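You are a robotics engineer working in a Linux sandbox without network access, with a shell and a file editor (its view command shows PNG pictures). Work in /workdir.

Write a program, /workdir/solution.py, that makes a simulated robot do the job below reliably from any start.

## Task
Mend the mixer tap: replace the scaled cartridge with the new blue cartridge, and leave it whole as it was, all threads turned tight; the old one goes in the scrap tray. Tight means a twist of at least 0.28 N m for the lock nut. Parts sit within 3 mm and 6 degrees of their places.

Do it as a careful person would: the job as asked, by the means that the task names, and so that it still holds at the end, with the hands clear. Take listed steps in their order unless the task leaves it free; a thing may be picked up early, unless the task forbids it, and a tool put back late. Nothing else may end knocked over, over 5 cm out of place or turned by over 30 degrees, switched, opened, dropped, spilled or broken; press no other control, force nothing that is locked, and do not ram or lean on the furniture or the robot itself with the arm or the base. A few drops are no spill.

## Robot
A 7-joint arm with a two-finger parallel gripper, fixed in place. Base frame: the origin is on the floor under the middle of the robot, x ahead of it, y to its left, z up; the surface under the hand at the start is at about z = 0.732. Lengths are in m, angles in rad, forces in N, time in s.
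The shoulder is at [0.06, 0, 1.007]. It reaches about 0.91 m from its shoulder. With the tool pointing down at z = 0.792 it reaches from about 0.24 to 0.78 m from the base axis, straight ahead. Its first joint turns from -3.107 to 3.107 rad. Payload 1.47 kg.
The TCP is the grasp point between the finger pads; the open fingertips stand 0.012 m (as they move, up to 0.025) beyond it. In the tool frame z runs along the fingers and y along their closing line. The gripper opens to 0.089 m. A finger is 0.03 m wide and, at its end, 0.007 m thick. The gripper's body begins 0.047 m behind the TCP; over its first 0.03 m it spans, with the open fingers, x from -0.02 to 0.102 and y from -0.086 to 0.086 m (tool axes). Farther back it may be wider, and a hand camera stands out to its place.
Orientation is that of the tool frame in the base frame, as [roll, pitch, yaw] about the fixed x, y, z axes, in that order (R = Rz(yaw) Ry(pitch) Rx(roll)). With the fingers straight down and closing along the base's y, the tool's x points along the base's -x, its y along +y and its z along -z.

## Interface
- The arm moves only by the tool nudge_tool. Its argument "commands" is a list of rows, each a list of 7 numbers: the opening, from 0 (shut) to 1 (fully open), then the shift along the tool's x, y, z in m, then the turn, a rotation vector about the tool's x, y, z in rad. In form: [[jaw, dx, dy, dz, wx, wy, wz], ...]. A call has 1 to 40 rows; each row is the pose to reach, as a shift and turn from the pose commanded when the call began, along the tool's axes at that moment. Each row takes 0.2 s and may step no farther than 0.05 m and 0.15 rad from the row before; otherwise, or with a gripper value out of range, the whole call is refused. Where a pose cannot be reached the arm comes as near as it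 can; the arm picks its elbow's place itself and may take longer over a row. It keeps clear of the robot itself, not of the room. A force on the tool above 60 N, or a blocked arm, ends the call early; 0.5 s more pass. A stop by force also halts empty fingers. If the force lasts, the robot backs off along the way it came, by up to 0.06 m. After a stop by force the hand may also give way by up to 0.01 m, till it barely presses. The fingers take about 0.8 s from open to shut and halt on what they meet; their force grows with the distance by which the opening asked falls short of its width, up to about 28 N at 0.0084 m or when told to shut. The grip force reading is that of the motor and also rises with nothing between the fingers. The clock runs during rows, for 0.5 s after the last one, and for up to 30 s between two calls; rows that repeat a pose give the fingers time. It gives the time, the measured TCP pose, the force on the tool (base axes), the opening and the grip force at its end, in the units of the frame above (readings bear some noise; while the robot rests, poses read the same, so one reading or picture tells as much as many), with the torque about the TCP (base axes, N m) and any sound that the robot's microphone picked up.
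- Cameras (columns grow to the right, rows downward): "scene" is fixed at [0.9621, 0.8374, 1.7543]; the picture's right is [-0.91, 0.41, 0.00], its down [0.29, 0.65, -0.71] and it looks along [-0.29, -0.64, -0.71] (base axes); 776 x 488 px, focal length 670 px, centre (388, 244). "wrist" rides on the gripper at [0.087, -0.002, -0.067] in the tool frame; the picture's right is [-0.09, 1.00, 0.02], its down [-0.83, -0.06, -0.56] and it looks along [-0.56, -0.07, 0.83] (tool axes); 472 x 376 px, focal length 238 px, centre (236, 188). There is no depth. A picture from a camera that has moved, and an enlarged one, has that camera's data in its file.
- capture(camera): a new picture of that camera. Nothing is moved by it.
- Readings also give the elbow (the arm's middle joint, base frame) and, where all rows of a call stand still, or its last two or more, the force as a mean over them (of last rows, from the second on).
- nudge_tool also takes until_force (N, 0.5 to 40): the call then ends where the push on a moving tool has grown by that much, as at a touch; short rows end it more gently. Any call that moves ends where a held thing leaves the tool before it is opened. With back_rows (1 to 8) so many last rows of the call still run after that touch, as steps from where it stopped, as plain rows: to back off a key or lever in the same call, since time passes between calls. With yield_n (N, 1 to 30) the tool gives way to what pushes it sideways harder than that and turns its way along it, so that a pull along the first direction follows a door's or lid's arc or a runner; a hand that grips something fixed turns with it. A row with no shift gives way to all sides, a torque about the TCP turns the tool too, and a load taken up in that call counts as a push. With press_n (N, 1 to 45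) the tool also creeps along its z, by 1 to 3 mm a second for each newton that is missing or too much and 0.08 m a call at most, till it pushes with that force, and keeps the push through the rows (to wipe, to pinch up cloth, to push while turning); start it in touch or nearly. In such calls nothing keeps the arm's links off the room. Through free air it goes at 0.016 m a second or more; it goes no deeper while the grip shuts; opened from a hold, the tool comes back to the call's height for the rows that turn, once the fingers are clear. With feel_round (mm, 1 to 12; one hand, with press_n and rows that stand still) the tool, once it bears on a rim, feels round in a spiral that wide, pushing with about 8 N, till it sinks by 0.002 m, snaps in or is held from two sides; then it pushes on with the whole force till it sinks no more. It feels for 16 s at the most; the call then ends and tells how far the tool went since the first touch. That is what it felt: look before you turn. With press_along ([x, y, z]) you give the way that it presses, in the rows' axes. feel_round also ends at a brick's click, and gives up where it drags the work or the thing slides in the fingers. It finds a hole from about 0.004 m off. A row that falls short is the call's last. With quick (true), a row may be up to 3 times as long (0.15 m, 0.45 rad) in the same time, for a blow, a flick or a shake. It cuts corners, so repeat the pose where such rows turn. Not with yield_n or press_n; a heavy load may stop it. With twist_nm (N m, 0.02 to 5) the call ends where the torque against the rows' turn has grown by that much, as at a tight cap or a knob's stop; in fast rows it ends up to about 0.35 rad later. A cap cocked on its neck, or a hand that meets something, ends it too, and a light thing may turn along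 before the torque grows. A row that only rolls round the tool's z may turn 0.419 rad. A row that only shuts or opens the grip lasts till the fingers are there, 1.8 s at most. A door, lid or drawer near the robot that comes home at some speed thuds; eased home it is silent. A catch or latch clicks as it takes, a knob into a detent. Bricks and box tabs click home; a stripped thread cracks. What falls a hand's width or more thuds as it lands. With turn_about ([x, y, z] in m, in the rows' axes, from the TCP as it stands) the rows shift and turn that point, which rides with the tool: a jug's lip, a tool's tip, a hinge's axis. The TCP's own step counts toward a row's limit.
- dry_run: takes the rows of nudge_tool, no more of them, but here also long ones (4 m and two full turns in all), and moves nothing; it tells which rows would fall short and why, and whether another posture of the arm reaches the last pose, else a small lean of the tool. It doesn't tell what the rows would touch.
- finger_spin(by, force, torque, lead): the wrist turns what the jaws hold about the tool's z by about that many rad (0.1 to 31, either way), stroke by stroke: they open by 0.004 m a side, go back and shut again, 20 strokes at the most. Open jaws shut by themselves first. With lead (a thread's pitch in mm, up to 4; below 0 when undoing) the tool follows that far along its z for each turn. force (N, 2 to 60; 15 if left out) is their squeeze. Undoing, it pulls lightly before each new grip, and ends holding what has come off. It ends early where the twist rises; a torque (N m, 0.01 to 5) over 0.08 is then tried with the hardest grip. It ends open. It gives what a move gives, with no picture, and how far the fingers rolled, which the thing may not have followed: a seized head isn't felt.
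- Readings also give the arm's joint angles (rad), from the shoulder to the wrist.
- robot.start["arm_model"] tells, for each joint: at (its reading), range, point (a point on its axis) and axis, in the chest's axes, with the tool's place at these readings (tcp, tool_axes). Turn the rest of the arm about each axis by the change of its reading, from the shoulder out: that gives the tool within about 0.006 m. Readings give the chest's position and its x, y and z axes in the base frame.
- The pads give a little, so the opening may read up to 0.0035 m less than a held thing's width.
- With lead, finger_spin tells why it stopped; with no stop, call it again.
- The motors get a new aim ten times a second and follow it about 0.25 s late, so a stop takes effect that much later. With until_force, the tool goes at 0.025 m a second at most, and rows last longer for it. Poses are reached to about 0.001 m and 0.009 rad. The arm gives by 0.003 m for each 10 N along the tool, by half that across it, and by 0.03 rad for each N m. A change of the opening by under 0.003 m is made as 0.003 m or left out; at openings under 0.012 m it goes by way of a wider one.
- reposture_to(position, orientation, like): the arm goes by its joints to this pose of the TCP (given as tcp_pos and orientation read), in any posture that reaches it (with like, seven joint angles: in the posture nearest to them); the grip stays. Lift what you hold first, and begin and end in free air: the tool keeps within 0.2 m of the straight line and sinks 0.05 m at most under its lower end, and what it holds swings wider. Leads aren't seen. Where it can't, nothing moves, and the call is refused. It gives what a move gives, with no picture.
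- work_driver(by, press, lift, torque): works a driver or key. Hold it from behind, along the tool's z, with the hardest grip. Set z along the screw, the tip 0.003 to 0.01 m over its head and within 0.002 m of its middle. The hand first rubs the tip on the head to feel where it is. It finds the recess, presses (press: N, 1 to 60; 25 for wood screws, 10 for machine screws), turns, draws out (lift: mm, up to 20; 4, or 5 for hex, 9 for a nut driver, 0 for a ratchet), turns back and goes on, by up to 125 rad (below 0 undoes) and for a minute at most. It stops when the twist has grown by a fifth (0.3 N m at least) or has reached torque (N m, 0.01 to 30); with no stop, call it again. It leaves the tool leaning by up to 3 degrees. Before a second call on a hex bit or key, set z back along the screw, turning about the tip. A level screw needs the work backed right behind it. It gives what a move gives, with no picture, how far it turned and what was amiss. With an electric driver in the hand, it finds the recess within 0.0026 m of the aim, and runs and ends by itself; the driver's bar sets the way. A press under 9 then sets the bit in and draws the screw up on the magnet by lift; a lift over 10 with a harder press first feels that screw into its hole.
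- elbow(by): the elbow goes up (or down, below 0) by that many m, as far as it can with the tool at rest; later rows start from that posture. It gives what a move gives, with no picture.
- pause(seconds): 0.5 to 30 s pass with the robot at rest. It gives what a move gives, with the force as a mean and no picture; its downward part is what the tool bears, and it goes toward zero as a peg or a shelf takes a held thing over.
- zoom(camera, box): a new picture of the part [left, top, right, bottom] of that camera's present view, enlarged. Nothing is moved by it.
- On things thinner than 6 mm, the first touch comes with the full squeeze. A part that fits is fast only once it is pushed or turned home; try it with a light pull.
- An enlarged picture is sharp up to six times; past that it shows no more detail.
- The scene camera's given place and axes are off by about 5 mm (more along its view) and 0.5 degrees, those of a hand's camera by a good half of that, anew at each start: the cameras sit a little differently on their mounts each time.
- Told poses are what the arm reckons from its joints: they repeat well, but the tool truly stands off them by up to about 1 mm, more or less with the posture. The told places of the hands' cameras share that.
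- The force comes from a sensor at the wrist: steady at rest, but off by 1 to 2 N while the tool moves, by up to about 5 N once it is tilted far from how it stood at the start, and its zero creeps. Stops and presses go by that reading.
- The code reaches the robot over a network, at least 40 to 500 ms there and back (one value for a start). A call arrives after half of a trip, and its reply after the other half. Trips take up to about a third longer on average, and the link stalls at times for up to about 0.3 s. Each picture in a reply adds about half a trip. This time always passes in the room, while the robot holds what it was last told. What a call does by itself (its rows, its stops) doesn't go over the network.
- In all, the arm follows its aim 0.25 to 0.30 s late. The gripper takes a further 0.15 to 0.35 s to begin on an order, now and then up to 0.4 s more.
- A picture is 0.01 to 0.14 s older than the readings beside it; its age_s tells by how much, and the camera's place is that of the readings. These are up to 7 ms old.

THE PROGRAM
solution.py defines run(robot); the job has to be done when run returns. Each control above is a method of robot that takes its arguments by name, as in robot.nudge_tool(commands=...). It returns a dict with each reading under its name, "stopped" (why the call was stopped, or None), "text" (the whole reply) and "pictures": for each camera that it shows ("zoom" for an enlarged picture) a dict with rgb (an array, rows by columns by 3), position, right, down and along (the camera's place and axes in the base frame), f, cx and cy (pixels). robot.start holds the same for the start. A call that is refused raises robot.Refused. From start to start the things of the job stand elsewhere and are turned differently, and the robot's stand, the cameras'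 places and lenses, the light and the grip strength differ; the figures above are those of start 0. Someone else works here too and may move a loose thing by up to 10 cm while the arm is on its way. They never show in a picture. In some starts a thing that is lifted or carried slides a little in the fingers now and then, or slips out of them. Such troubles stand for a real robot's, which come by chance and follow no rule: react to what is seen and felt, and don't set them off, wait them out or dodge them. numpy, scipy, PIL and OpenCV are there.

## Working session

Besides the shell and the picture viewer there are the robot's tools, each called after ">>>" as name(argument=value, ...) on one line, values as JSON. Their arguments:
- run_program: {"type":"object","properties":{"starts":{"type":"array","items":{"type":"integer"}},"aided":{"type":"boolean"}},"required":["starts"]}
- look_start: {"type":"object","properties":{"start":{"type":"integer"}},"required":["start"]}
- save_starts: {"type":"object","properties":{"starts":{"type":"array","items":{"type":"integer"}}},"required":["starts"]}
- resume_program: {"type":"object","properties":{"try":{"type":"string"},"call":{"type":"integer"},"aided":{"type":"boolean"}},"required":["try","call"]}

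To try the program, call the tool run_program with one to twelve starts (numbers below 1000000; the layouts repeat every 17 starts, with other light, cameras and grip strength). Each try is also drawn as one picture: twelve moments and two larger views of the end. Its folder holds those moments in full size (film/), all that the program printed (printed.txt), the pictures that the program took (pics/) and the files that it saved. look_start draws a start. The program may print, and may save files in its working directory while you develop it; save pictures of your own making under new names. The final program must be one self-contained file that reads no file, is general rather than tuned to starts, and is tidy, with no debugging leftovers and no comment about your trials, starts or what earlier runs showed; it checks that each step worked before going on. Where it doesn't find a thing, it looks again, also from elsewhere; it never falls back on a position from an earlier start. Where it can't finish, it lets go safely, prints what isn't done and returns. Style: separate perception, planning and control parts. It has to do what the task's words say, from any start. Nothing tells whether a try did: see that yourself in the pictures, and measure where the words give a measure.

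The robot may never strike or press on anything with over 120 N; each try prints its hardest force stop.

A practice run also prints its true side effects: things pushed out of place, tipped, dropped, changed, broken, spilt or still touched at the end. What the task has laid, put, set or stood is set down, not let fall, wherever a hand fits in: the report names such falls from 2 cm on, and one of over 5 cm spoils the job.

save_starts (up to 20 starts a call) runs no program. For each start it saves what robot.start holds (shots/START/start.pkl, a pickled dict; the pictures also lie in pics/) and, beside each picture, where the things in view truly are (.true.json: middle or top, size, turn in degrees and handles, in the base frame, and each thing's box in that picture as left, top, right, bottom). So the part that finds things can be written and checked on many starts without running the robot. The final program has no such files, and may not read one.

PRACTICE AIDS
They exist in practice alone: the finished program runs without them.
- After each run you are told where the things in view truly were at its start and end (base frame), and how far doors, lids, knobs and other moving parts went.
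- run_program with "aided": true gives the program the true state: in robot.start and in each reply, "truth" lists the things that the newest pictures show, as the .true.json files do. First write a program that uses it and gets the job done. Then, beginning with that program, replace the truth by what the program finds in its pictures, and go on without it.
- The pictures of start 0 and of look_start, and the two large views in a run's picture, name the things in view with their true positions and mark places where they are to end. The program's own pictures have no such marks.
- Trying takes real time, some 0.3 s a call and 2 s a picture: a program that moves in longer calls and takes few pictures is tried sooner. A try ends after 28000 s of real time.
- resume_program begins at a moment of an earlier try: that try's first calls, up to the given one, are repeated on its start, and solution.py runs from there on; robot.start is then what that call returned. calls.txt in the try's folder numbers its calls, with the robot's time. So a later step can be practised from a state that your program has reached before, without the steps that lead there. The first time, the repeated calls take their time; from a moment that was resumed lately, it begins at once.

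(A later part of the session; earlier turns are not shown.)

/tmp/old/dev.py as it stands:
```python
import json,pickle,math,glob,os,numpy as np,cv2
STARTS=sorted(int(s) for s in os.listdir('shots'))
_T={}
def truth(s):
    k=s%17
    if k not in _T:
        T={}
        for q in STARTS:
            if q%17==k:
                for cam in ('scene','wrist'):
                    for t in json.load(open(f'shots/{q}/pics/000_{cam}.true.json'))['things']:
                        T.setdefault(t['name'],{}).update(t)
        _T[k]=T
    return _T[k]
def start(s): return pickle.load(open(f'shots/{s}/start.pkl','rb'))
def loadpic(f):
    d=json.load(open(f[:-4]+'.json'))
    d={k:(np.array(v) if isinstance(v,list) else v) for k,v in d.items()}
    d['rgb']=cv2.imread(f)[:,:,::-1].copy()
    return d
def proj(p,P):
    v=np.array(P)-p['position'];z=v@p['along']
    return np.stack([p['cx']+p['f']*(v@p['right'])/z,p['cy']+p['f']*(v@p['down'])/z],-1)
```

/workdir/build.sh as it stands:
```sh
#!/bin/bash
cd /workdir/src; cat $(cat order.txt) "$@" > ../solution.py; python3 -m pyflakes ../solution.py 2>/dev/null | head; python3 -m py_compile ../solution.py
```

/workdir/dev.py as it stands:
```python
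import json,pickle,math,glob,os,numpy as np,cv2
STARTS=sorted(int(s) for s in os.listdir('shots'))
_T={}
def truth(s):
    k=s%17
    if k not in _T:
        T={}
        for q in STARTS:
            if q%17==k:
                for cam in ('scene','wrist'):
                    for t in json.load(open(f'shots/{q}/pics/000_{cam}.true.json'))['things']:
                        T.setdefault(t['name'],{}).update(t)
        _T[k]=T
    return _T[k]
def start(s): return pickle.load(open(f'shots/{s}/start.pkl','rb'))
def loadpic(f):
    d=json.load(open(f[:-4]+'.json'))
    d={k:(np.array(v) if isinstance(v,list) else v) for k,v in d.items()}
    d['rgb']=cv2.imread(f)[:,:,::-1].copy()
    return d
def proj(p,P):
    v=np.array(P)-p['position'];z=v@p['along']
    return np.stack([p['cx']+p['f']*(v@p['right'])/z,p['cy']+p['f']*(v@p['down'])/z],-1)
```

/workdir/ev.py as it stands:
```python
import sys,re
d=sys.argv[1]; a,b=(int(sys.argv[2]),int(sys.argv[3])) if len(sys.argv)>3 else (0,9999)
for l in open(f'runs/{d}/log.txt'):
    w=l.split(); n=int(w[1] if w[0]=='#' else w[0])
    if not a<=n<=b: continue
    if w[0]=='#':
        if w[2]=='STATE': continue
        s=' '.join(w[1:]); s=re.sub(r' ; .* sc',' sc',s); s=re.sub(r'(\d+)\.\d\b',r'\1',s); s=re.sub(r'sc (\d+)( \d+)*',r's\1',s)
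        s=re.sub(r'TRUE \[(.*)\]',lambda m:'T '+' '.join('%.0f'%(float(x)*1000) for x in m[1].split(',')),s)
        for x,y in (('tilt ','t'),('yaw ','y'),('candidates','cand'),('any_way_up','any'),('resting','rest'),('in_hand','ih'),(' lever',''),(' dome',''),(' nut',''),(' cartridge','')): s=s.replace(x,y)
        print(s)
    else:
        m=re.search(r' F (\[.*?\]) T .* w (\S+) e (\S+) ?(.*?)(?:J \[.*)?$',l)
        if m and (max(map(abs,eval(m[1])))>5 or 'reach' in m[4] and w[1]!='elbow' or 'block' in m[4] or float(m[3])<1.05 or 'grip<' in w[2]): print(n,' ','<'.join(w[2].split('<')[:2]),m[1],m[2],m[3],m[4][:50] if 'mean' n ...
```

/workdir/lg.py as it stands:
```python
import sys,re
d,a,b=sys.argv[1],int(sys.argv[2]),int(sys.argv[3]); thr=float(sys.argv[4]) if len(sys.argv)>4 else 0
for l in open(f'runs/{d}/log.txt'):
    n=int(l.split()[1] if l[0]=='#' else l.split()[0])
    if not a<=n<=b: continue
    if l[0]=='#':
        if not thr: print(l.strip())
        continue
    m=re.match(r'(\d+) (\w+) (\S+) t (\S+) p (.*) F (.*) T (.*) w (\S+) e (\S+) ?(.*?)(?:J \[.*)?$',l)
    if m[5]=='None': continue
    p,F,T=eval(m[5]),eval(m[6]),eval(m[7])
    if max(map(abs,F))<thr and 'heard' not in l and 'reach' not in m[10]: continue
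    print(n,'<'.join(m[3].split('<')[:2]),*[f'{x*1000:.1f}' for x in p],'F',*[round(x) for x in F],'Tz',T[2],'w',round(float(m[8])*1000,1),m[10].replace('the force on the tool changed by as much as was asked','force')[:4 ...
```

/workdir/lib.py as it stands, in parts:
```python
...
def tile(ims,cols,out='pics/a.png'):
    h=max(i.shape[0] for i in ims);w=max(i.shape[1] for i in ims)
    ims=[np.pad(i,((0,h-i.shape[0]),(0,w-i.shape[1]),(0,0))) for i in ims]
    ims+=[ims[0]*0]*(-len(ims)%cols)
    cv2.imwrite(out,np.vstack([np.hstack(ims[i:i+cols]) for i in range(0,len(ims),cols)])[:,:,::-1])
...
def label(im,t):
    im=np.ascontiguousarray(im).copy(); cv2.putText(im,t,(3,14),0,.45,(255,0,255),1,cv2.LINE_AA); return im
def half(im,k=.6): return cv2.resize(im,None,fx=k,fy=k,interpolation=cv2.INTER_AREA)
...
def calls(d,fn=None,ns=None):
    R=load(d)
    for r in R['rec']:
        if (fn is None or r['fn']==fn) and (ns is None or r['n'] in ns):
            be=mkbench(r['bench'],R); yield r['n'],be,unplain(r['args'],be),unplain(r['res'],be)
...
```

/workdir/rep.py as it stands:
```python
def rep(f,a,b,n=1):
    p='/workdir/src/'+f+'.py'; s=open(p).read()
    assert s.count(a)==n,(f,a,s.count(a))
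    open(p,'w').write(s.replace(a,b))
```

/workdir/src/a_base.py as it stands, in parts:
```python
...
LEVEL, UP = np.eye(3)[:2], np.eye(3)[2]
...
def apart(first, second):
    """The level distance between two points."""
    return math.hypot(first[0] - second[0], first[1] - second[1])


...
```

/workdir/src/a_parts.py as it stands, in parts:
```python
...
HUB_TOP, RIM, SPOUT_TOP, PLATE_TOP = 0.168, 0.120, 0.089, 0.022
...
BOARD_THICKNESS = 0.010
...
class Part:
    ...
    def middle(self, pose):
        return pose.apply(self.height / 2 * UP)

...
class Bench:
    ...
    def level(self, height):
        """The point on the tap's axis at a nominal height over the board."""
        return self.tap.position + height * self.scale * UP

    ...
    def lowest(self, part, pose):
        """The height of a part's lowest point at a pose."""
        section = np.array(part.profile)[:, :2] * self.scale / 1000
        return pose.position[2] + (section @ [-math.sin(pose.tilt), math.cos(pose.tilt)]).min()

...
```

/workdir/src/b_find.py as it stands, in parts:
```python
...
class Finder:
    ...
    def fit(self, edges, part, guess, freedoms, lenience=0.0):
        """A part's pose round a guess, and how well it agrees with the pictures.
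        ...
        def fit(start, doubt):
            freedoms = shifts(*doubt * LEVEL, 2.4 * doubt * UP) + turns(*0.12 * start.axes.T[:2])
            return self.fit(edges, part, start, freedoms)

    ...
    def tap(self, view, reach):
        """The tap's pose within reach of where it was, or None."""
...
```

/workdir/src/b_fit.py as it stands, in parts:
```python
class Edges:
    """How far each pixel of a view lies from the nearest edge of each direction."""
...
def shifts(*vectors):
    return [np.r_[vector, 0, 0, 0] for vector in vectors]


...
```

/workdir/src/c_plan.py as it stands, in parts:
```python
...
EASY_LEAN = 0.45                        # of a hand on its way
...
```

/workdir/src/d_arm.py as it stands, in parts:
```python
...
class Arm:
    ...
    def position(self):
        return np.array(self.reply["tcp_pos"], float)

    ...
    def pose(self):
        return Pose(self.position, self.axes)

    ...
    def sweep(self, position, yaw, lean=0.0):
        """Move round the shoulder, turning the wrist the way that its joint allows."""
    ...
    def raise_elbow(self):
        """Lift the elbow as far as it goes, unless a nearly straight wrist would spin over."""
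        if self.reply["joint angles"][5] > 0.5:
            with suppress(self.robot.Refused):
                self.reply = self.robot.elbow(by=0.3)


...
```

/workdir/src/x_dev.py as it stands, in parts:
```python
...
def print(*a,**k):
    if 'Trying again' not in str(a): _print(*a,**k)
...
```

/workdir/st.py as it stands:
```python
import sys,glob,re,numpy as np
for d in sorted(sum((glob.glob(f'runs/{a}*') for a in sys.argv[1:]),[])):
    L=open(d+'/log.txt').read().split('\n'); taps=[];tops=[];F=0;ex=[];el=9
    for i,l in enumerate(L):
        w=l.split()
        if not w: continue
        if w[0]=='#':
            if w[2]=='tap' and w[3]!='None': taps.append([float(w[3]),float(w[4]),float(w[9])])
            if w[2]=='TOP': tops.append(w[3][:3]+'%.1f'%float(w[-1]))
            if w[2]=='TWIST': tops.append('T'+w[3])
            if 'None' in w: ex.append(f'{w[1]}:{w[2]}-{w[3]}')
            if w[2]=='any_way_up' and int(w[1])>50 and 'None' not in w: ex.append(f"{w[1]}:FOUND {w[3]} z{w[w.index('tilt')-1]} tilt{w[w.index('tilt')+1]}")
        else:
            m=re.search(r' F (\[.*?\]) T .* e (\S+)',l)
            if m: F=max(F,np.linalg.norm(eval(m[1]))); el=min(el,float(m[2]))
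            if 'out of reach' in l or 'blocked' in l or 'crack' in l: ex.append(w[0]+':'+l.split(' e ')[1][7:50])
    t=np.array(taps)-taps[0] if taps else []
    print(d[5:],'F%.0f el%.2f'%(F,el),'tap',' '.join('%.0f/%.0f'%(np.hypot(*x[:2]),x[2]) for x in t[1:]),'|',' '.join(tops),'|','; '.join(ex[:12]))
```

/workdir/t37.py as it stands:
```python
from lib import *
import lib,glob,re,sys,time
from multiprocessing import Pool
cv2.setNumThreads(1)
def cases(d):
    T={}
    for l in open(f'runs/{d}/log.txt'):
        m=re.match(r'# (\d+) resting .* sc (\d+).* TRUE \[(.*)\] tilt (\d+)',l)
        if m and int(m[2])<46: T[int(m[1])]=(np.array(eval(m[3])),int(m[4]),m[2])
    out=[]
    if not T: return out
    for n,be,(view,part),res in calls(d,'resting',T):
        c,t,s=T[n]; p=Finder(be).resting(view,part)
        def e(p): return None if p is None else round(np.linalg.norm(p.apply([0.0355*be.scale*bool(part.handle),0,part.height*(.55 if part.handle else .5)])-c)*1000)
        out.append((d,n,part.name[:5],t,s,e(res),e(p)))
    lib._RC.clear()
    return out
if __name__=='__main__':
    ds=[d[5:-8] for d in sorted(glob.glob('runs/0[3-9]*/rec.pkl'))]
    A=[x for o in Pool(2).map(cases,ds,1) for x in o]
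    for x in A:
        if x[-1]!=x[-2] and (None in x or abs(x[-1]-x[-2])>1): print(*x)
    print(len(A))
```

```bash
cd /workdir && python3 - <<'E'
import glob,re,numpy as np
np.set_printoptions(precision=2,suppress=True,linewidth=200)
for f in sorted(glob.glob('runs/05[29]*/log.txt'))+['runs/065_start418/log.txt']:
    J=[];E=[]
    for l in open(f):
        m=re.search(r' p (\[.*?\]).* e (\S+) .*J (\[.*\])',l)
        if m: J.append(eval(m[3])); E.append(float(m[2]))
    J=np.array(J[15:]); print(f[5:17],'J1',J[:,0].min(),J[:,0].max(),'J3',J[:,2].min(),J[:,2].max(),J[[0,len(J)//2,-1],2],'J5',J[:,4].min(),J[:,4].max(),'el',min(E))
E
grep -h " elbow " runs/052_start35[0-3]/log.txt | cut -c1-60,150-330 | head
```

```text
052_start341 J1 0.592 1.522 J3 -0.628 0.449 [-0.11  0.22  0.16] J5 -0.304 0.436 el 1.1141
052_start343 J1 -0.648 0.627 J3 -0.059 0.852 [0.08 0.1  0.32] J5 -0.286 1.192 el 1.0909
052_start344 J1 0.084 1.093 J3 -0.129 0.888 [0.23 0.66 0.35] J5 -0.559 0.106 el 1.1619
052_start345 J1 0.035 1.045 J3 -0.527 0.536 [0.07 0.16 0.18] J5 -0.401 0.398 el 1.1259
052_start346 J1 0.721 1.513 J3 -0.66 0.403 [-0.02 -0.02  0.04] J5 -0.571 0.426 el 1.1409
052_start347 J1 0.641 1.717 J3 -0.59 0.483 [-0.13  0.22  0.19] J5 -0.323 0.405 el 1.13
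052_start348 J1 -0.04 1.028 J3 -0.361 0.667 [-0.02  0.3   0.27] J5 -0.365 0.209 el 1.1328
052_start349 J1 0.99 1.854 J3 -1.147 -0.075 [-0.56 -0.67 -0.31] J5 -0.136 0.808 el 1.1231
052_start350 J1 0.33 1.271 J3 -0.452 0.592 [0.01 0.14 0.19] J5 -0.387 0.337 el 1.1249
052_start351 J1 -0.967 0.19 J3 -0.187 1.101 [0.22 0.51 0.35] J5 -0.572 0.136 el 1.1189
052_start352 J1 0.421 1.497 J3 -0.168 0.819 [0.26 0.6  0.37] J5 -0.812 0.124 el 1.125
052_start353 J1 0.846 2.063 J3 -0.916 0.086 [-0.02 -0.32 -0.32] J5 -0.066 0.74 el 1.1422
059_start413 J1 0.014 1.297 J3 -0.574 0.808 [0.18 0.25 0.16] J5 -0.815 0.897 el 1.127
059_start414 J1 0.625 2.211 J3 -0.976 0.627 [ 0.35  0.43 -0.39] J5 -0.426 0.461 el 1.206
059_start415 J1 0.33 1.679 J3 -0.454 0.815 [-0.09  0.33  0.47] J5 -0.785 1.049 el 1.126
059_start416 J1 -0.021 0.906 J3 -0.307 0.663 [0.2  0.55 0.21] J5 -0.417 0.635 el 1.1309
059_start417 J1 0.208 1.456 J3 -0.332 0.712 [ 0.27  0.35 -0.15] J5 -0.972 1.236 el 1.0869
059_start418 J1 0.642 1.346 J3 -0.545 0.188 [-0.09 -0.45 -0.12] J5 -0.148 0.459 el 1.1151
059_start419 J1 -0.405 0.37 J3 -0.635 0.396 [ 0.06  0.27 -0.64] J5 -0.283 0.253 el 1.212
059_start420 J1 0.466 1.48 J3 -0.14 0.817 [0.29 0.6  0.33] J5 -0.525 0.094 el 1.126
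065_start418 J1 0.457 3.067 J3 -2.077 0.155 [ 0.14 -0.34 -1.63] J5 -0.909 1.009 el 1.1659
11 elbow raise_elbow<survey<explore<get_ready t 26.8 p [0.41ch, approached as far as the arm can: row 1 J [1.243, 0.056, -0.333, 1.847, 0.028, 0.796, -0.017]
12 elbow raise_elbow<survey<explore<get_ready t 24.7 p [0.61ch, approached as far as the arm can: row 1 J [0.021, -0.066, 0.136, 1.986, 0.017, 0.768, -0.012]
11 elbow raise_elbow<survey<explore<get_ready t 22.7 p [0.26 approached as far as the arm can: row 1 J [1.155, 0.075, 0.059, 1.82, -0.007, 0.798, 0.002]
11 elbow raise_elbow<survey<explore<get_ready t 22.7 p [0.30each, approached as far as the arm can: row 1 J [1.527, 0.154, -0.394, 1.735, 0.091, 0.815, -0.058]
49 elbow raise_elbow<survey<explore<get_ready t 89.1 p [0.30 approached as far as the arm can: row 1 J [1.754, 0.176, -0.644, 1.735, 0.162, 0.815, -0.105]
```

```bash
cd /workdir && python3 - <<'E'
import glob,re,numpy as np,math
def rows(f):
    for l in open(f):
        m=re.search(r'^(\d+) \w+ (\S+) .* p (\[.*?\]).* e (\S+) .*J (\[.*\])',l)
        if m: p=eval(m[3]); yield int(m[1]),m[2],math.hypot(p[0]-.06,p[1]),math.atan2(p[1],p[0]-.06),p[2],eval(m[5])
print(' | '.join('%d r%.2f a%.1f %.1f %.2f %.1f'%(n,r,a,*J[:3]) for n,_,r,a,z,J in rows('runs/065_start418/log.txt') if 185<n<345 and n%4==1))
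for f in sorted(glob.glob('runs/05[29]*/log.txt')):
    R=[x for x in rows(f)][12:]; x=min(R,key=lambda x:x[5][1]); print(f[5:17],x[0],x[1][:40],'r%.2f z%.2f'%(x[2],x[4]),x[5][:3])
E
```

```text
189 r0.59 a1.1 1.2 0.20 -0.0 | 193 r0.62 a1.1 0.9 0.47 0.1 | 197 r0.54 a1.4 1.3 0.14 0.0 | 201 r0.58 a1.4 1.2 0.30 0.1 | 205 r0.62 a1.1 0.9 0.46 0.1 | 209 r0.42 a0.7 0.7 -0.26 0.1 | 213 r0.44 a0.8 0.8 -0.18 0.1 | 217 r0.43 a0.6 0.7 -0.23 0.0 | 221 r0.59 a0.6 1.1 0.22 -0.5 | 225 r0.44 a0.6 1.9 -0.57 -1.1 | 229 r0.62 a0.9 1.1 0.52 -0.6 | 233 r0.62 a0.8 1.5 0.66 -1.0 | 237 r0.58 a0.6 1.5 0.54 -1.2 | 241 r0.62 a0.5 1.2 0.73 -1.2 | 245 r0.62 a1.2 1.7 0.34 -0.6 | 249 r0.62 a1.4 1.6 0.49 -0.4 | 253 r0.62 a1.4 1.5 0.48 -0.3 | 257 r0.62 a1.2 1.4 0.49 -0.4 | 261 r0.62 a1.2 1.8 0.59 -0.8 | 265 r0.62 a1.4 1.9 0.56 -0.8 | 269 r0.62 a1.3 1.9 0.57 -0.8 | 273 r0.62 a1.4 2.0 0.55 -0.7 | 277 r0.57 a1.4 1.9 0.14 -0.5 | 281 r0.48 a1.7 2.4 -0.11 -0.8 | 285 r0.61 a1.4 1.6 0.44 -0.5 | 289 r0.58 a1.4 1.7 0.32 -0.5 | 293 r0.51 a1.5 1.9 0.04 -0.5 | 297 r0.42 a1.3 1.4 -0.26 0.0 | 301 r0.47 a1.2 1.4 -0.10 -0.1 | 305 r0.47 a1.2 1.5 -0.09 -0.1 | 309 r0.42 a1.3 1.4 -0.26 -0.0 | 313 r0.42 a0.4 1.1 -0.48 -0.5 | 317 r0.42 a0.6 1.6 -0.49 -0.9 | 321 r0.43 a0.7 1.6 -0.41 -0.9 | 325 r0.53 a0.3 1.6 0.38 -1.4 | 329 r0.53 a0.4 2.7 -0.29 -2.0 | 333 r0.62 a0.4 2.7 -0.54 -2.0 | 337 r0.62 a0.5 2.9 -0.98 -1.6 | 341 r0.62 a0.5 2.8 -0.98 -1.6
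052_start341 227 sweep<look_down_on<find_tray<scrapped r0.50 z1.07 [0.92, -0.143, -0.145]
052_start343 36 sweep<look_down_on<find_tray<explore r0.49 z1.07 [-0.031, -0.175, -0.059]
052_start344 510 sweep<look_down_on<find_tray<scrapped r0.47 z1.07 [0.084, -0.257, 0.349]
052_start345 36 sweep<look_down_on<find_tray<explore r0.56 z1.07 [0.452, 0.079, -0.143]
052_start346 532 sweep<look_down_on<find_tray<scrapped r0.55 z1.07 [0.721, 0.038, 0.042]
052_start347 497 sweep<look_down_on<find_tray<scrapped r0.49 z1.07 [0.641, -0.159, 0.19]
052_start348 491 sweep<look_down_on<find_tray<scrapped r0.50 z1.07 [-0.04, -0.15, 0.271]
052_start349 249 sweep<look_down_on<find_tray<scrapped r0.52 z1.07 [1.681, -0.133, -0.955]
052_start350 218 sweep<look_down_on<find_tray<scrapped r0.48 z1.07 [0.513, -0.188, 0.024]
052_start351 328 sweep<look_down_on<find_tray<scrapped r0.49 z1.07 [-0.89, -0.169, 0.471]
052_start352 248 sweep<look_down_on<find_tray<scrapped r0.50 z1.07 [0.527, -0.127, 0.274]
052_start353 60 sweep<look_down_on<first_sighting<measur r0.54 z1.07 [1.791, 0.003, -0.632]
059_start413 381 sweep<look_down_on<find_tray<check_tray r0.42 z1.07 [0.546, -0.408, -0.192]
059_start414 154 sweep<look_down_on<find<reach_for r0.42 z1.07 [1.611, -0.326, -0.592]
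059_start415 791 sweep<look_down_on<find_tray<scrapped r0.49 z1.07 [0.33, -0.175, 0.473]
059_start416 35 sweep<look_down_on<find_tray<explore r0.50 z1.07 [0.22, -0.143, 0.026]
059_start417 275 sweep<look_down_on<find_tray<scrapped r0.51 z1.07 [0.45, -0.087, 0.206]
059_start418 35 sweep<look_down_on<find_tray<explore r0.49 z1.07 [0.866, -0.183, -0.295]
059_start419 106 sweep<look_down_on<find<reach_for r0.42 z1.07 [-0.347, -0.3, 0.106]
059_start420 631 sweep<look_down_on<find_tray<scrapped r0.50 z1.07 [0.468, -0.129, 0.326]
```

```bash
cd /workdir && python3 - <<'E'
from rep import rep
rep('d_arm', '''        """Take a strong lean out of the hand before it swings round."""
        if abs(self.lean) > EASY_LEAN + 0.05:
            self.sweep(self.aim, self.yaw, math.copysign(EASY_LEAN, self.lean))
            self.raise_elbow()
''', '''        """Take a strong lean out of the hand, or roll out of the upper arm, before a swing."""
        leaning = abs(self.lean) > EASY_LEAN + 0.05
        if leaning:
            self.sweep(self.aim, self.yaw, math.copysign(EASY_LEAN, self.lean))
        if leaning or abs(self.reply["joint angles"][2]) > 0.7:
            self.raise_elbow()
''')
rep('b_find', '''        if bench.lowest(part, pose) < bench.tap.position[2] - 2 * BOARD_THICKNESS:
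''', '''        askew_on_tap = apart(part.middle(pose), bench.tap.position) < 0.022 and pose.tilt > 0.3
        if bench.lowest(part, pose) < bench.level(RIM - 0.008 if askew_on_tap else -2 * BOARD_THICKNESS)[2]:
''')
rep('b_find', "A pose that is sunk in the ground, or lacks the lever's dots, keeps that share of its score.", "A pose that is sunk in the ground or the tap, or lacks the lever's dots, keeps only\n        the lenience as a share of its score.")
rep('b_find', '''        edges, guess, freedoms = Edges(view), part.pose, shifts(*0.002 * LEVEL)
''', '''        guess, freedoms = part.pose, shifts(*0.002 * LEVEL)
''')
rep('b_find', '''        pose, score = self.fit([edges], part, guess, freedoms)
        if score < 0.45:
''', '''        pose, score = self.fit([Edges(view)], part, guess, freedoms)
        if score < 0.45:
            edges = Edges(view, all_round=True)
''')
E
python3 t37.py | grep -v ^030;  python3 mkres.py 059_start418:@95:1 059_start419:@66:1 059_start417:@578:1
```

```text
036_start319 285 nut 0 34 None 2
036_start319 328 nut 0 20 None 1
040_start318 227 dome 90 24 None 1
040_start318 265 dome 90 19 None 142
040_start318 289 dome 90 19 None 138
043_start329 102 dome 21 29 4 7
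043_start331 561 lever 0 7 None 1
048_start334 115 dome 180 28 15 None
048_start334 133 dome 180 34 14 None
048_start334 135 dome 180 37 14 None
048_start334 140 dome 180 27 14 None
048_start334 156 dome 180 30 14 None
048_start334 161 dome 180 29 15 None
048_start334 166 dome 180 36 16 None
048_start334 185 dome 180 28 16 None
048_start334 200 dome 180 39 15 None
92
059_start418 call 95
059_start419 call 66
059_start417 call 578
```

>>> resume_program(try="059_start418", call=95, aided=true)

```text
start 418: the program ran to its end; ended at 774 s after 113 calls; force stops 0; side effects: none; picture: runs/066_start418/film.png
truly, at the start (base frame, m): blue cartridge middle [0.342, 0.667, 0.778], turned 169.0 degrees; cover dome middle [0.456, 0.48, 0.863], turned -153.0 degrees; tap lever middle [0.44, 0.511, 0.888], turned -153.0 degrees; scrap tray top [0.542, 0.291, 0.741], turned -32.0 degrees; mixer tap leaflet middle [0.229, 0.354, 0.86], turned 124.0 degrees
truly, at the end (base frame, m): blue cartridge middle [0.342, 0.667, 0.778], turned 169.0 degrees; cover dome middle [0.456, 0.48, 0.863], turned -153.0 degrees; tap lever middle [0.541, 0.686, 0.739], turned -145.0 degrees; scaled cartridge middle [0.456, 0.48, 0.851], turned -153.0 degrees; scrap tray top [0.542, 0.291, 0.741], turned -32.0 degrees; mixer tap middle [0.441, 0.508, 0.795], turned -153.0 degrees; mixer tap leaflet middle [0.229, 0.354, 0.86], turned 124.0 degrees; green work board middle [0.457, 0.509, 0.732], turned 126.0 degrees; scrap tray middle [0.542, 0.291, 0.748], turned -32.0 degrees
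Stopped: the lever is out of reach. Not done: take off the lever.
```

```bash
cd /workdir && ./build.sh x_dev.py x_drop.py
```

```text
(no output)
```

>>> run_program(starts=[421,422,423,424,425,426,428,429], aided=true)

```text
start 421: the program ran to its end; ended at 1331 s after 760 calls; force stops 0; side effects: none; picture: runs/067_start421/film.png
truly, at the start (base frame, m): blue cartridge middle [0.145, 0.644, 0.771], turned -44.0 degrees; cover dome middle [0.44, 0.545, 0.857], turned -137.0 degrees; tap lever middle [0.417, 0.57, 0.883], turned -137.0 degrees; scrap tray top [0.576, 0.423, 0.733], turned -99.0 degrees; mixer tap leaflet middle [0.328, 0.328, 0.853], turned 145.0 degrees
truly, at the end (base frame, m): cover dome middle [0.442, 0.547, 0.857], turned 180.0 degrees; tap lever middle [0.418, 0.572, 0.883], turned -135.0 degrees; scaled cartridge middle [0.576, 0.422, 0.775], turned 129.0 degrees; scrap tray top [0.577, 0.423, 0.733], turned -100.0 degrees; mixer tap leaflet middle [0.328, 0.328, 0.853], turned 145.0 degrees; scrap tray middle [0.577, 0.423, 0.74], turned -100.0 degrees; mixer tap middle [0.42, 0.57, 0.788], turned -136.0 degrees; green work board middle [0.435, 0.598, 0.725], turned 145.0 degrees
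660 mishap: the fingers did not get round the lever 
670 mishap: the fingers did not get round the lever 
681 mishap: the lever lay where the fingers could not take it 
The tap is mended.

start 422: the program ran to its end; ended at 1474 s after 805 calls; force stops 0; side effects: none; picture: runs/067_start422/film.png
truly, at the start (base frame, m): blue cartridge middle [0.223, 0.634, 0.779], turned -7.0 degrees; cover dome middle [0.431, 0.461, 0.868], turned -121.0 degrees; tap lever middle [0.4, 0.479, 0.895], turned -121.0 degrees; scrap tray top [0.539, 0.305, 0.74], turned -34.0 degrees; mixer tap leaflet middle [0.245, 0.308, 0.859], turned 136.0 degrees
truly, at the end (base frame, m): cover dome middle [0.431, 0.461, 0.868], turned -151.0 degrees; tap lever middle [0.4, 0.48, 0.895], turned -121.0 degrees; scaled cartridge middle [0.538, 0.305, 0.783], turned 123.0 degrees; scrap tray top [0.539, 0.306, 0.74], turned -34.0 degrees; scrap tray middle [0.539, 0.306, 0.747], turned -34.0 degrees; mixer tap leaflet middle [0.245, 0.308, 0.859], turned 136.0 degrees; mixer tap middle [0.402, 0.478, 0.797], turned -121.0 degrees; green work board middle [0.432, 0.507, 0.731], turned 139.0 degrees
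118 mishap: the dome was not gripped 
139 mishap: the fingers did not get round the dome 
152 mishap: the dome lay where the fingers could not take it 
The tap is mended.

start 423: the program ran to its end; ended at 920 s after 431 calls; force stops 0; side effects: tap worn was dropped, not set down; picture: runs/067_start423/film.png
truly, at the start (base frame, m): blue cartridge middle [0.609, 0.339, 0.789], turned 94.0 degrees; cover dome middle [0.603, 0.093, 0.868], turned -166.0 degrees; tap lever middle [0.595, 0.124, 0.891], turned -166.0 degrees; scrap tray top [0.546, -0.115, 0.754], turned -81.0 degrees; mixer tap leaflet middle [0.37, 0.151, 0.873], turned 92.0 degrees
truly, at the end (base frame, m): blue cartridge middle [0.609, 0.339, 0.789], turned 94.0 degrees; lock nut middle [0.654, 0.241, 0.759], turned 172.0 degrees; cover dome middle [0.703, 0.148, 0.76], turned 103.0 degrees; tap lever middle [0.668, -0.039, 0.762], turned -1.0 degrees; scaled cartridge middle [0.522, 0.008, 0.767], turned 95.0 degrees; scrap tray top [0.546, -0.115, 0.754], turned -81.0 degrees; mixer tap middle [0.598, 0.12, 0.804], turned -164.0 degrees; scrap tray middle [0.546, -0.115, 0.761], turned -81.0 degrees; mixer tap leaflet middle [0.37, 0.151, 0.873], turned 92.0 degrees; green work board middle [0.631, 0.098, 0.745], turned 89.0 degrees
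304 mishap: the fingers did not get round the old cartridge 
316 mishap: the fingers did not get round the old cartridge 
329 mishap: the old cartridge lay where the fingers could not take it 
362 mishap: the fingers did not get round the old cartridge 
374 mishap: the fingers did not get round the old cartridge 
387 mishap: the old cartridge lay where the fingers could not take it 
405 mishap: the fingers did not get round the old cartridge 
417 mishap: the fingers did not get round the old cartridge 
Stopped: the old cartridge lay where the fingers could not take it. Not done: put the old cartridge in the tray; insert the new cartridge; screw the lock nut tight; push on the dome; push on the lever.

start 424: the program ran to its end; ended at 478 s after 232 calls; force stops 0; side effects: none; picture: runs/067_start424/film.png
truly, at the start (base frame, m): blue cartridge middle [0.366, 0.657, 0.776], turned -77.0 degrees; cover dome middle [0.469, 0.497, 0.854], turned -139.0 degrees; tap lever middle [0.448, 0.521, 0.877], turned -139.0 degrees; scrap tray top [0.581, 0.294, 0.741], turned 27.0 degrees
truly, at the end (base frame, m): blue cartridge middle [0.366, 0.657, 0.776], turned -77.0 degrees; cover dome middle [0.468, 0.495, 0.854], turned -140.0 degrees; tap lever middle [0.458, 0.584, 0.771], turned 176.0 degrees; scaled cartridge middle [0.468, 0.496, 0.843], turned -140.0 degrees; scrap tray top [0.58, 0.294, 0.741], turned 27.0 degrees; mixer tap middle [0.45, 0.518, 0.791], turned -140.0 degrees; mixer tap leaflet middle [0.313, 0.331, 0.86], turned 132.0 degrees; green work board middle [0.495, 0.527, 0.732], turned 129.0 degrees; scrap tray middle [0.58, 0.294, 0.748], turned 27.0 degrees
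83 mishap: the fingers did not get round the lever 
98 mishap: the lever was not gripped 
119 mishap: the lever lay where the fingers could not take it 
139 mishap: the lever was not gripped 
159 mishap: the lever was not gripped 
178 mishap: the lever lay where the fingers could not take it 
198 mishap: the fingers did not get round the lever 
212 mishap: the lever was not gripped 
Stopped: the lever lay where the fingers could not take it. Not done: take off the lever; take off the dome; unscrew the lock nut; put the old cartridge in the tray; insert the new cartridge; screw the lock nut tight; push on the dome; push on the lever.

start 425: the program ran to its end; ended at 1684 s after 852 calls; force stops 0; side effects: tap body was pushed out of place; picture: runs/067_start425/film.png
truly, at the start (base frame, m): blue cartridge middle [0.641, 0.292, 0.785], turned -80.0 degrees; cover dome middle [0.646, 0.092, 0.873], turned -165.0 degrees; tap lever middle [0.637, 0.126, 0.899], turned -165.0 degrees; scrap tray top [0.588, -0.082, 0.746], turned 64.0 degrees; mixer tap leaflet middle [0.377, 0.151, 0.865], turned 91.0 degrees
truly, at the end (base frame, m): cover dome middle [0.655, 0.09, 0.873], turned -120.0 degrees; tap lever middle [0.647, 0.125, 0.899], turned -167.0 degrees; scaled cartridge middle [0.589, -0.082, 0.788], turned -98.0 degrees; scrap tray middle [0.588, -0.082, 0.752], turned 64.0 degrees; mixer tap middle [0.628, 0.071, 0.802], turned -55.0 degrees; mixer tap leaflet middle [0.377, 0.151, 0.865], turned 91.0 degrees; green work board middle [0.648, 0.132, 0.737], turned 89.0 degrees
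118 mishap: the fingers did not get round the dome 
128 mishap: the fingers did not get round the dome 
139 mishap: the dome lay where the fingers could not take it 
776 mishap: the lever is not where it was 
The tap is mended.

start 426: the program ran to its end; ended at 1060 s after 666 calls; force stops 0; side effects: none; picture: runs/067_start426/film.png
truly, at the start (base frame, m): blue cartridge middle [0.234, 0.689, 0.78], turned -26.0 degrees; cover dome middle [0.372, 0.545, 0.861], turned -129.0 degrees; tap lever middle [0.346, 0.565, 0.885], turned -129.0 degrees; scrap tray top [0.476, 0.398, 0.745], turned 138.0 degrees; mixer tap leaflet middle [0.219, 0.372, 0.863], turned 143.0 degrees
truly, at the end (base frame, m): cover dome middle [0.373, 0.545, 0.861], turned -44.0 degrees; tap lever middle [0.347, 0.565, 0.885], turned -128.0 degrees; scaled cartridge middle [0.474, 0.397, 0.784], turned 133.0 degrees; scrap tray top [0.476, 0.399, 0.745], turned 138.0 degrees; mixer tap leaflet middle [0.219, 0.372, 0.863], turned 143.0 degrees; scrap tray middle [0.476, 0.399, 0.752], turned 138.0 degrees; mixer tap middle [0.349, 0.564, 0.796], turned -129.0 degrees; green work board middle [0.359, 0.593, 0.736], turned 143.0 degrees
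272 mishap: the fingers did not get round the new cartridge 
440 mishap: the fingers did not get round the dome 
563 mishap: the lever is not where it was 
The tap is mended.

start 428: the program ran to its end; ended at 1142 s after 660 calls; force stops 0; side effects: none; picture: runs/067_start428/film.png
truly, at the start (base frame, m): blue cartridge middle [0.601, 0.42, 0.78], turned 77.0 degrees; cover dome middle [0.592, 0.123, 0.868], turned 175.0 degrees; tap lever middle [0.595, 0.158, 0.894], turned 175.0 degrees; scrap tray top [0.625, -0.054, 0.741], turned -34.0 degrees; mixer tap leaflet middle [0.366, 0.104, 0.86], turned 102.0 degrees; scrap tray middle [0.625, -0.054, 0.748], turned -34.0 degrees; mixer tap middle [0.595, 0.156, 0.797], turned 175.0 degrees
truly, at the end (base frame, m): cover dome middle [0.592, 0.124, 0.868], turned 157.0 degrees; tap lever middle [0.595, 0.159, 0.894], turned 175.0 degrees; scaled cartridge middle [0.624, -0.054, 0.784], turned 107.0 degrees; scrap tray top [0.625, -0.054, 0.741], turned -34.0 degrees; scrap tray middle [0.625, -0.054, 0.748], turned -34.0 degrees; mixer tap leaflet middle [0.366, 0.104, 0.86], turned 102.0 degrees; mixer tap middle [0.595, 0.156, 0.797], turned 175.0 degrees; green work board middle [0.627, 0.166, 0.732], turned 103.0 degrees
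The tap is mended.

start 429: the program ran to its end; ended at 1396 s after 719 calls; force stops 0; side effects: none; picture: runs/067_start429/film.png
truly, at the start (base frame, m): blue cartridge middle [0.291, 0.612, 0.785], turned 106.0 degrees; cover dome middle [0.446, 0.447, 0.864], turned -147.0 degrees; tap lever middle [0.429, 0.473, 0.887], turned -147.0 degrees; scrap tray top [0.545, 0.249, 0.751], turned -84.0 degrees; mixer tap middle [0.43, 0.472, 0.8], turned -147.0 degrees; mixer tap leaflet middle [0.206, 0.385, 0.87], turned 124.0 degrees; scrap tray middle [0.545, 0.249, 0.757], turned -84.0 degrees; green work board middle [0.472, 0.467, 0.742], turned 124.0 degrees
truly, at the end (base frame, m): blue cartridge middle [0.446, 0.446, 0.852], turned 159.0 degrees; cover dome middle [0.446, 0.447, 0.864], turned -147.0 degrees; tap lever middle [0.51, 0.607, 0.763], turned -39.0 degrees; scaled cartridge middle [0.545, 0.249, 0.789], turned 117.0 degrees; scrap tray top [0.545, 0.249, 0.751], turned -84.0 degrees; mixer tap middle [0.43, 0.471, 0.8], turned -147.0 degrees; green work board middle [0.472, 0.467, 0.742], turned 124.0 degrees; mixer tap leaflet middle [0.209, 0.388, 0.87], turned 124.0 degrees; scrap tray middle [0.545, 0.249, 0.757], turned -84.0 degrees
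471 mishap: the lever is not where it was 
522 mishap: the lever lay where the fingers could not take it 
567 mishap: the lever was not gripped 
593 mishap: the lever was not gripped 
624 mishap: the lever lay where the fingers could not take it 
653 mishap: the lever lay where the fingers could not take it 
674 mishap: the lever lay where the fingers could not take it 
697 mishap: the lever lay where the fingers could not take it 
Stopped: the lever lay where the fingers could not take it. Not done: push on the lever.
```

```bash
cd /workdir && grep -H DROP runs/067*/log.txt | sed 's/runs.067_start//; s/.log.txt//; s/  */ /g' ; python3 st.py 067_start425 | cut -c1-400; python3 ev.py 067_start425 | grep -E " tap |MISHAP|DROP" | cut -c1-80
```

```text
421:# 269 DROP new cartridge [ 38. 18. 139.] -> [ 50. 106. 17.] tilt 90
421:# 449 DROP nut [224. 69. 179.] -> [224. 72. 9.] tilt 0
421:# 546 DROP dome [-63. -7. 179.] -> [-112. 8. 22.] tilt 33
421:# 641 DROP lever [131. 92. 178.] -> [146. 0. 17.] tilt 90
422:# 97 DROP dome [-11. -81. 184.] -> [-11. -82. 23.] tilt 138
422:# 279 DROP nut [ 28. -94. 184.] -> [ 26. -95. 10.] tilt 0
422:# 415 DROP new cartridge [268. -43. 67.] -> [267. -43. 43.] tilt 0
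422:# 505 DROP nut [110. -96. 184.] -> [ 86. -103. 10.] tilt 0
422:# 606 DROP dome [208. -41. 220.] -> [255. -33. 11.] tilt 180
423:# 101 DROP dome [ 28. -111. 26.] -> [ 31. -112. 9.] tilt 0
423:# 280 DROP old cartridge [-170. 142. 251.] -> [-38. 87. 16.] tilt 90
424:# 64 DROP lever [-13. -6. 165.] -> [ 73. -49. 34.] tilt 0
425:# 99 DROP dome [203. 1. 183.] -> [172. -9. 12.] tilt 0
425:# 352 DROP old cartridge [-160. 44. 142.] -> [-199. 2. 19.] tilt 90
426:# 67 DROP lever [-93. -53. 91.] -> [-53. -67. 12.] tilt 179
426:# 421 DROP dome [232. 82. 110.] -> [232. 81. 11.] tilt 0
426:# 518 DROP lever [-339. 210. 134.] -> [-392. 191. 2.] tilt 0
428:# 102 DROP dome [ -17. -119. 31.] -> [ -15. -118. 11.] tilt 0
428:# 324 DROP new cartridge [124. -98. 142.] -> [ 144. -137. 18.] tilt 90
428:# 475 DROP nut [ -89. -151. 67.] -> [ -89. -150. 10.] tilt 0
429:# 301 DROP nut [ -25. -100. 165.] -> [-23. -99. 9.] tilt 0
429:# 501 DROP lever [-17. -20. 164.] -> [ 34. -103. 16.] tilt 90
067_start425 F53 el1.12 tap 0/-0 1/0 3/1 2/2 4/-2 5/-2 8/-2 8/-2 8/-2 8/-2 9/-2 | new4.0 new3.8 new3.8 new-0.0 T0.41 nut0.3 dom0.6 dom-0.4 lev1.1 lev-0.1 | 12:out of reach, approached as far as the arm ; 110:FOUND dome z739.0 tilt5.0; 149:FOUND dome z739.5 tilt0.6; 363:FOUND old z762.5 tilt91.1; 392:ut of reach, approached as far as the arm c; 411:out of reach, approached as far as the arm ; 417:F
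34 tap 645 92 741 t0 y104 s52
46 tap 645 92 741 t0 y104 s53
78 tap 646 92 741 t0 y105 s52
99 DROP [203. 1. 183.] -> [172. -9. 12.] t0
100 MISHAP a part slipped out of the fingers
118 MISHAP the fingers did not get round the
128 MISHAP the fingers did not get round the
139 MISHAP the lay where the fingers could not take it
176 tap 647 90 741 t0 y105 s57
249 tap 647 91 741 t0 y106 s59
352 DROP old [-160. 44. 142.] -> [-199. 2. 19.] t90
353 MISHAP a part slipped out of the fingers
405 MISHAP a part slipped out of the fingers
499 tap 648 89 741 t0 y102 s51
590 tap 649 89 741 t0 y103 s57
711 tap 653 89 741 t0 y103 s54
727 tap 653 89 741 t0 y103 s56
772 tap 653 89 741 t0 y103 s53
776 MISHAP the is not where it was
801 tap 653 89 741 t0 y103 s51
848 tap 654 90 741 t0 y103 s50
```

```bash
cd /workdir && grep " tap " runs/067_start425/log.txt | tail -6; python3 lg.py 067_start425 596 712 | grep -E "screw|TWIST|grip" | grep -v "regrip_nut" | cut -c1-100 | awk '{printf "%s %s Fz%s Tz%s %s| ", $1, substr($2,7,7), $9, $11, $14}'; sed -n '/^6[0-9][0-9] .*screw<screw_on/p' runs/067_start425/log.txt | sed 's/.*J/J/' | awk '{print $NF}' | tr '\n' ' '
```

```text
# 590 tap  649.9 89.3 741.2 tilt 0.0 yaw 103.2 sc 57 59 
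# 711 tap  653.4 89.9 741.2 tilt 0.0 yaw 103.2 sc 54 11 
# 727 tap  653.7 89.7 741.2 tilt 0.0 yaw 103.2 sc 56 27 
# 772 tap  653.7 89.7 741.2 tilt 0.0 yaw 103.2 sc 53 13 
# 801 tap  653.8 89.9 741.2 tilt 0.0 yaw 103.2 sc 51 15 
# 848 tap  654.4 90.2 741.2 tilt 0.0 yaw 103.2 sc 50 15 
598 on_nut< Fz3 Tz0.02 | 599 screw_o Fz3 Tz0.02 | 600 screw_o Fz3 Tz0.03 | 607 ening<g Fz0 Tz-0.01 | 608 screw_o Fz0 Tz-0.03 | 609 screw_o Fz0 Tz0.02 | 616 ening<g Fz0 Tz-0.02 | 617 screw_o Fz0 Tz-0.02 | 618 screw_o Fz0 Tz0.03 | 625 ening<g Fz-1 Tz0.0 | 626 screw_o Fz1 Tz0.07 | 627 screw_o Fz2 Tz0.26 | 634 ening<g Fz-1 Tz0.0 | 635 screw_o Fz0 Tz-0.23 stopped| 640 tighten Fz10 Tz0.41 | 641 tighten Fz9 Tz0.39 | 642 tighten Fz9 Tz0.35 | 643 tighten Fz10 Tz0.36 | 644 tighten Fz9 Tz0.37 | 645 tighten Fz9 Tz0.42 | 646 tighten Fz8 Tz0.33 | 647 tighten Fz9 Tz0.37 | 648 tighten Fz9 Tz0.39 | 649 tighten Fz9 Tz0.39 | 650 tighten Fz10 Tz0.37 | 651 tighten Fz9 Tz0.35 | 652 tighten Fz9 Tz0.41 | 653 tighten Fz8 Tz0.37 | 659 ening<g Fz0 Tz-0.02 | 664 tighten Fz10 Tz0.42 | 665 tighten Fz9 Tz0.36 | 666 tighten Fz8 Tz0.43 | 667 tighten Fz9 Tz0.43 | 668 tighten Fz9 Tz0.44 | 669 tighten Fz9 Tz0.45 | 670 tighten Fz9 Tz0.29 | 671 tighten Fz8 Tz0.22 | 672 tighten Fz7 Tz0.4 | 673 tighten Fz8 Tz0.41 | 674 tighten Fz8 Tz0.33 | 675 tighten Fz8 Tz0.37 | 676 tighten Fz8 Tz0.39 | 677 tighten Fz8 Tz0.41 | 683 ening<g Fz-1 Tz-0.02 | 687 tighten Fz9 Tz0.36 | 688 tighten Fz8 Tz0.35 | 689 tighten Fz8 Tz0.35 | 690 tighten Fz8 Tz0.34 | 691 tighten Fz8 Tz0.24 | 692 tighten Fz8 Tz0.33 | 693 tighten Fz8 Tz0.28 | 694 tighten Fz8 Tz0.34 | 695 tighten Fz9 Tz0.32 | 696 tighten Fz8 Tz0.43 | 697 tighten Fz8 Tz0.41 | 698 tighten Fz9 Tz0.25 | 699 tighten Fz8 Tz0.43 | 700 tighten Fz8 Tz0.4 | #  Fz Tz | 702 on_nut< Fz-1 Tz-0.01 | 703 op<scre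 Fz-1 Tz-0.01 | 2.405] 0.077] 2.402] 0.164] 2.403] 0.169] 2.388] -2.211] 
```

```bash
cd /workdir && python3 - <<'E'
from lib import *
import glob
d='067_start425'
ims=[label(a[0].rgb,str(n)) for n,be,a,r in calls(d) if 585<n<715]
fs=sorted(glob.glob(f'runs/{d}/film/*')); print(fs[-4:]); 
tile([half(i,.7) for i in ims[:6]],3)
E
grep -E "^(600|710) " runs/067_start425/log.txt | cut -c1-90
```

```text
['runs/067_start425/film/08_954s.png', 'runs/067_start425/film/09_1118s.png', 'runs/067_start425/film/10_1375s.png', 'runs/067_start425/film/11_1684s.png']
600 nudge screw<screw_on_nut<transfer t 1256.4 p [0.6495, 0.0884, 0.8922] F [-1.1, 0.3, 2.
710 nudge sweep<travel<track_tap<square_tap t 1437.4 p [0.662, 0.0391, 0.949] F [0.6, 0.1,
```

View /workdir/pics/a.png

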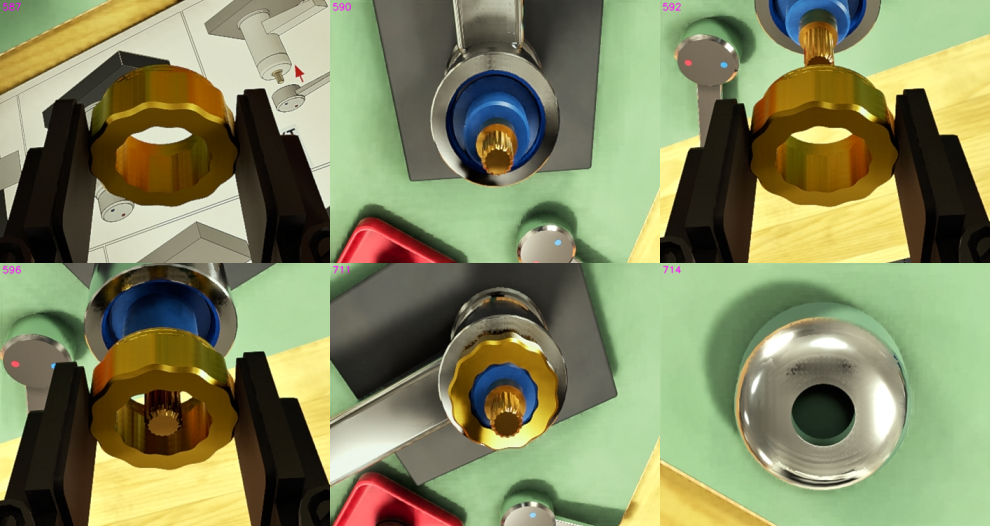

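```bash
cd /workdir && python3 - <<'E'
import glob,re,numpy as np
S={}
seqs=[]
for f in sorted(glob.glob('runs/0[456]*/log.txt')):
    q=[]
    for l in open(f):
        m=re.match(r'\d+ nudge (screw<\w+).* T (\[.*?\])',l)
        if m:
            t=eval(m[2])[2]; S.setdefault((m[1],'stopped' in l),[]).append(t)
            if 'tighten' in m[1]: q.append(int(t*100))
    if q: seqs.append(q)
for k,v in S.items(): print(k,len(v),np.percentile(v,[0,2,10,50,90,98,100]).round(2))
print(sorted(round(-x*100) for x in S[('screw<loosen_nut',False)])[-14:])
print(len(seqs),np.bincount([len(q) for q in seqs]))
for q in seqs:
    if len(q)>5: print(*q[:24])
E
```

```text
('screw<loosen_nut', False) 40 [-0.06 -0.06 -0.04 -0.03 -0.01 -0.    0.02]
('screw<unscrew_nut', False) 294 [-0.06 -0.04 -0.03  0.    0.02  0.04  0.05]
('screw<regrip_nut', False) 453 [-0.05 -0.03 -0.01  0.    0.02  0.02  0.04]
('screw<screw_on_nut', False) 233 [-0.03 -0.02 -0.01  0.03  0.04  0.06  0.26]
('screw<screw_on_nut', True) 35 [-0.44 -0.41 -0.37 -0.29 -0.18 -0.1  -0.05]
('screw<tighten_nut', False) 388 [-0.06  0.02  0.12  0.34  0.48  0.58  0.72]
('screw<square_tap', False) 1 [-0.19 -0.19 -0.19 -0.19 -0.19 -0.19 -0.19]
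[3, 3, 4, 4, 4, 4, 4, 4, 4, 4, 4, 5, 6, 6]
35 [ 0  1  8 10  1  0  0  0  0  1  3  1  1  0  0  1  0  0  0  0  0  0  0  0
  0  0  2  2  1  0  0  0  0  0  0  0  0  0  0  0  0  0  3]
35 42 47 47 41 31 34 35 28 15 25 23 19 12 34 31 28 27 25 21 14 10 -6 -4
30 39 43 30 39 27 35 33 28 26 23 15 21 20 22 20 17 13 10 3 2 30 48 48
22 20 18 15 6 6 22 31 44 51
28 38 44 45 45 44 43 40 41 36 37 31 30 25 35 33 28 28 24 24 11 17 12 8
38 35 31 25 22 13 11 38 49 55
32 24 19 24 19 16 13 6 14 38 48 55
35 44 46 49 39 31 34 31 22 24 17 16 14 17 49
17 19 13 13 3 0 2 28 36 45 51
30 35 31 44 36 35 35 32 30 27 24 28 32 11 28 28 25 21 16 15 13 7 -6 9
31 46 42 48 39 38 35 32 30 27 18 16 10 9 45 36 36 25 21 25 20 17 15 12
38 31 32 22 22 15 13 30 49
48 46 50 45 37 35 26 24 38 66
40 49 49 48 43 36 37 34 28 24 23 22 9 12 38 35 31 27 25 22 17 14 11 2
41 39 35 36 37 42 33 37 39 39 37 35 41 37 42 36 43 43 44 45 28 22 40 41
15 12 5 3 21 38 47 49 40 41 38 32 32 25 31 30 28 24 19 17 15 -3 3 27
```

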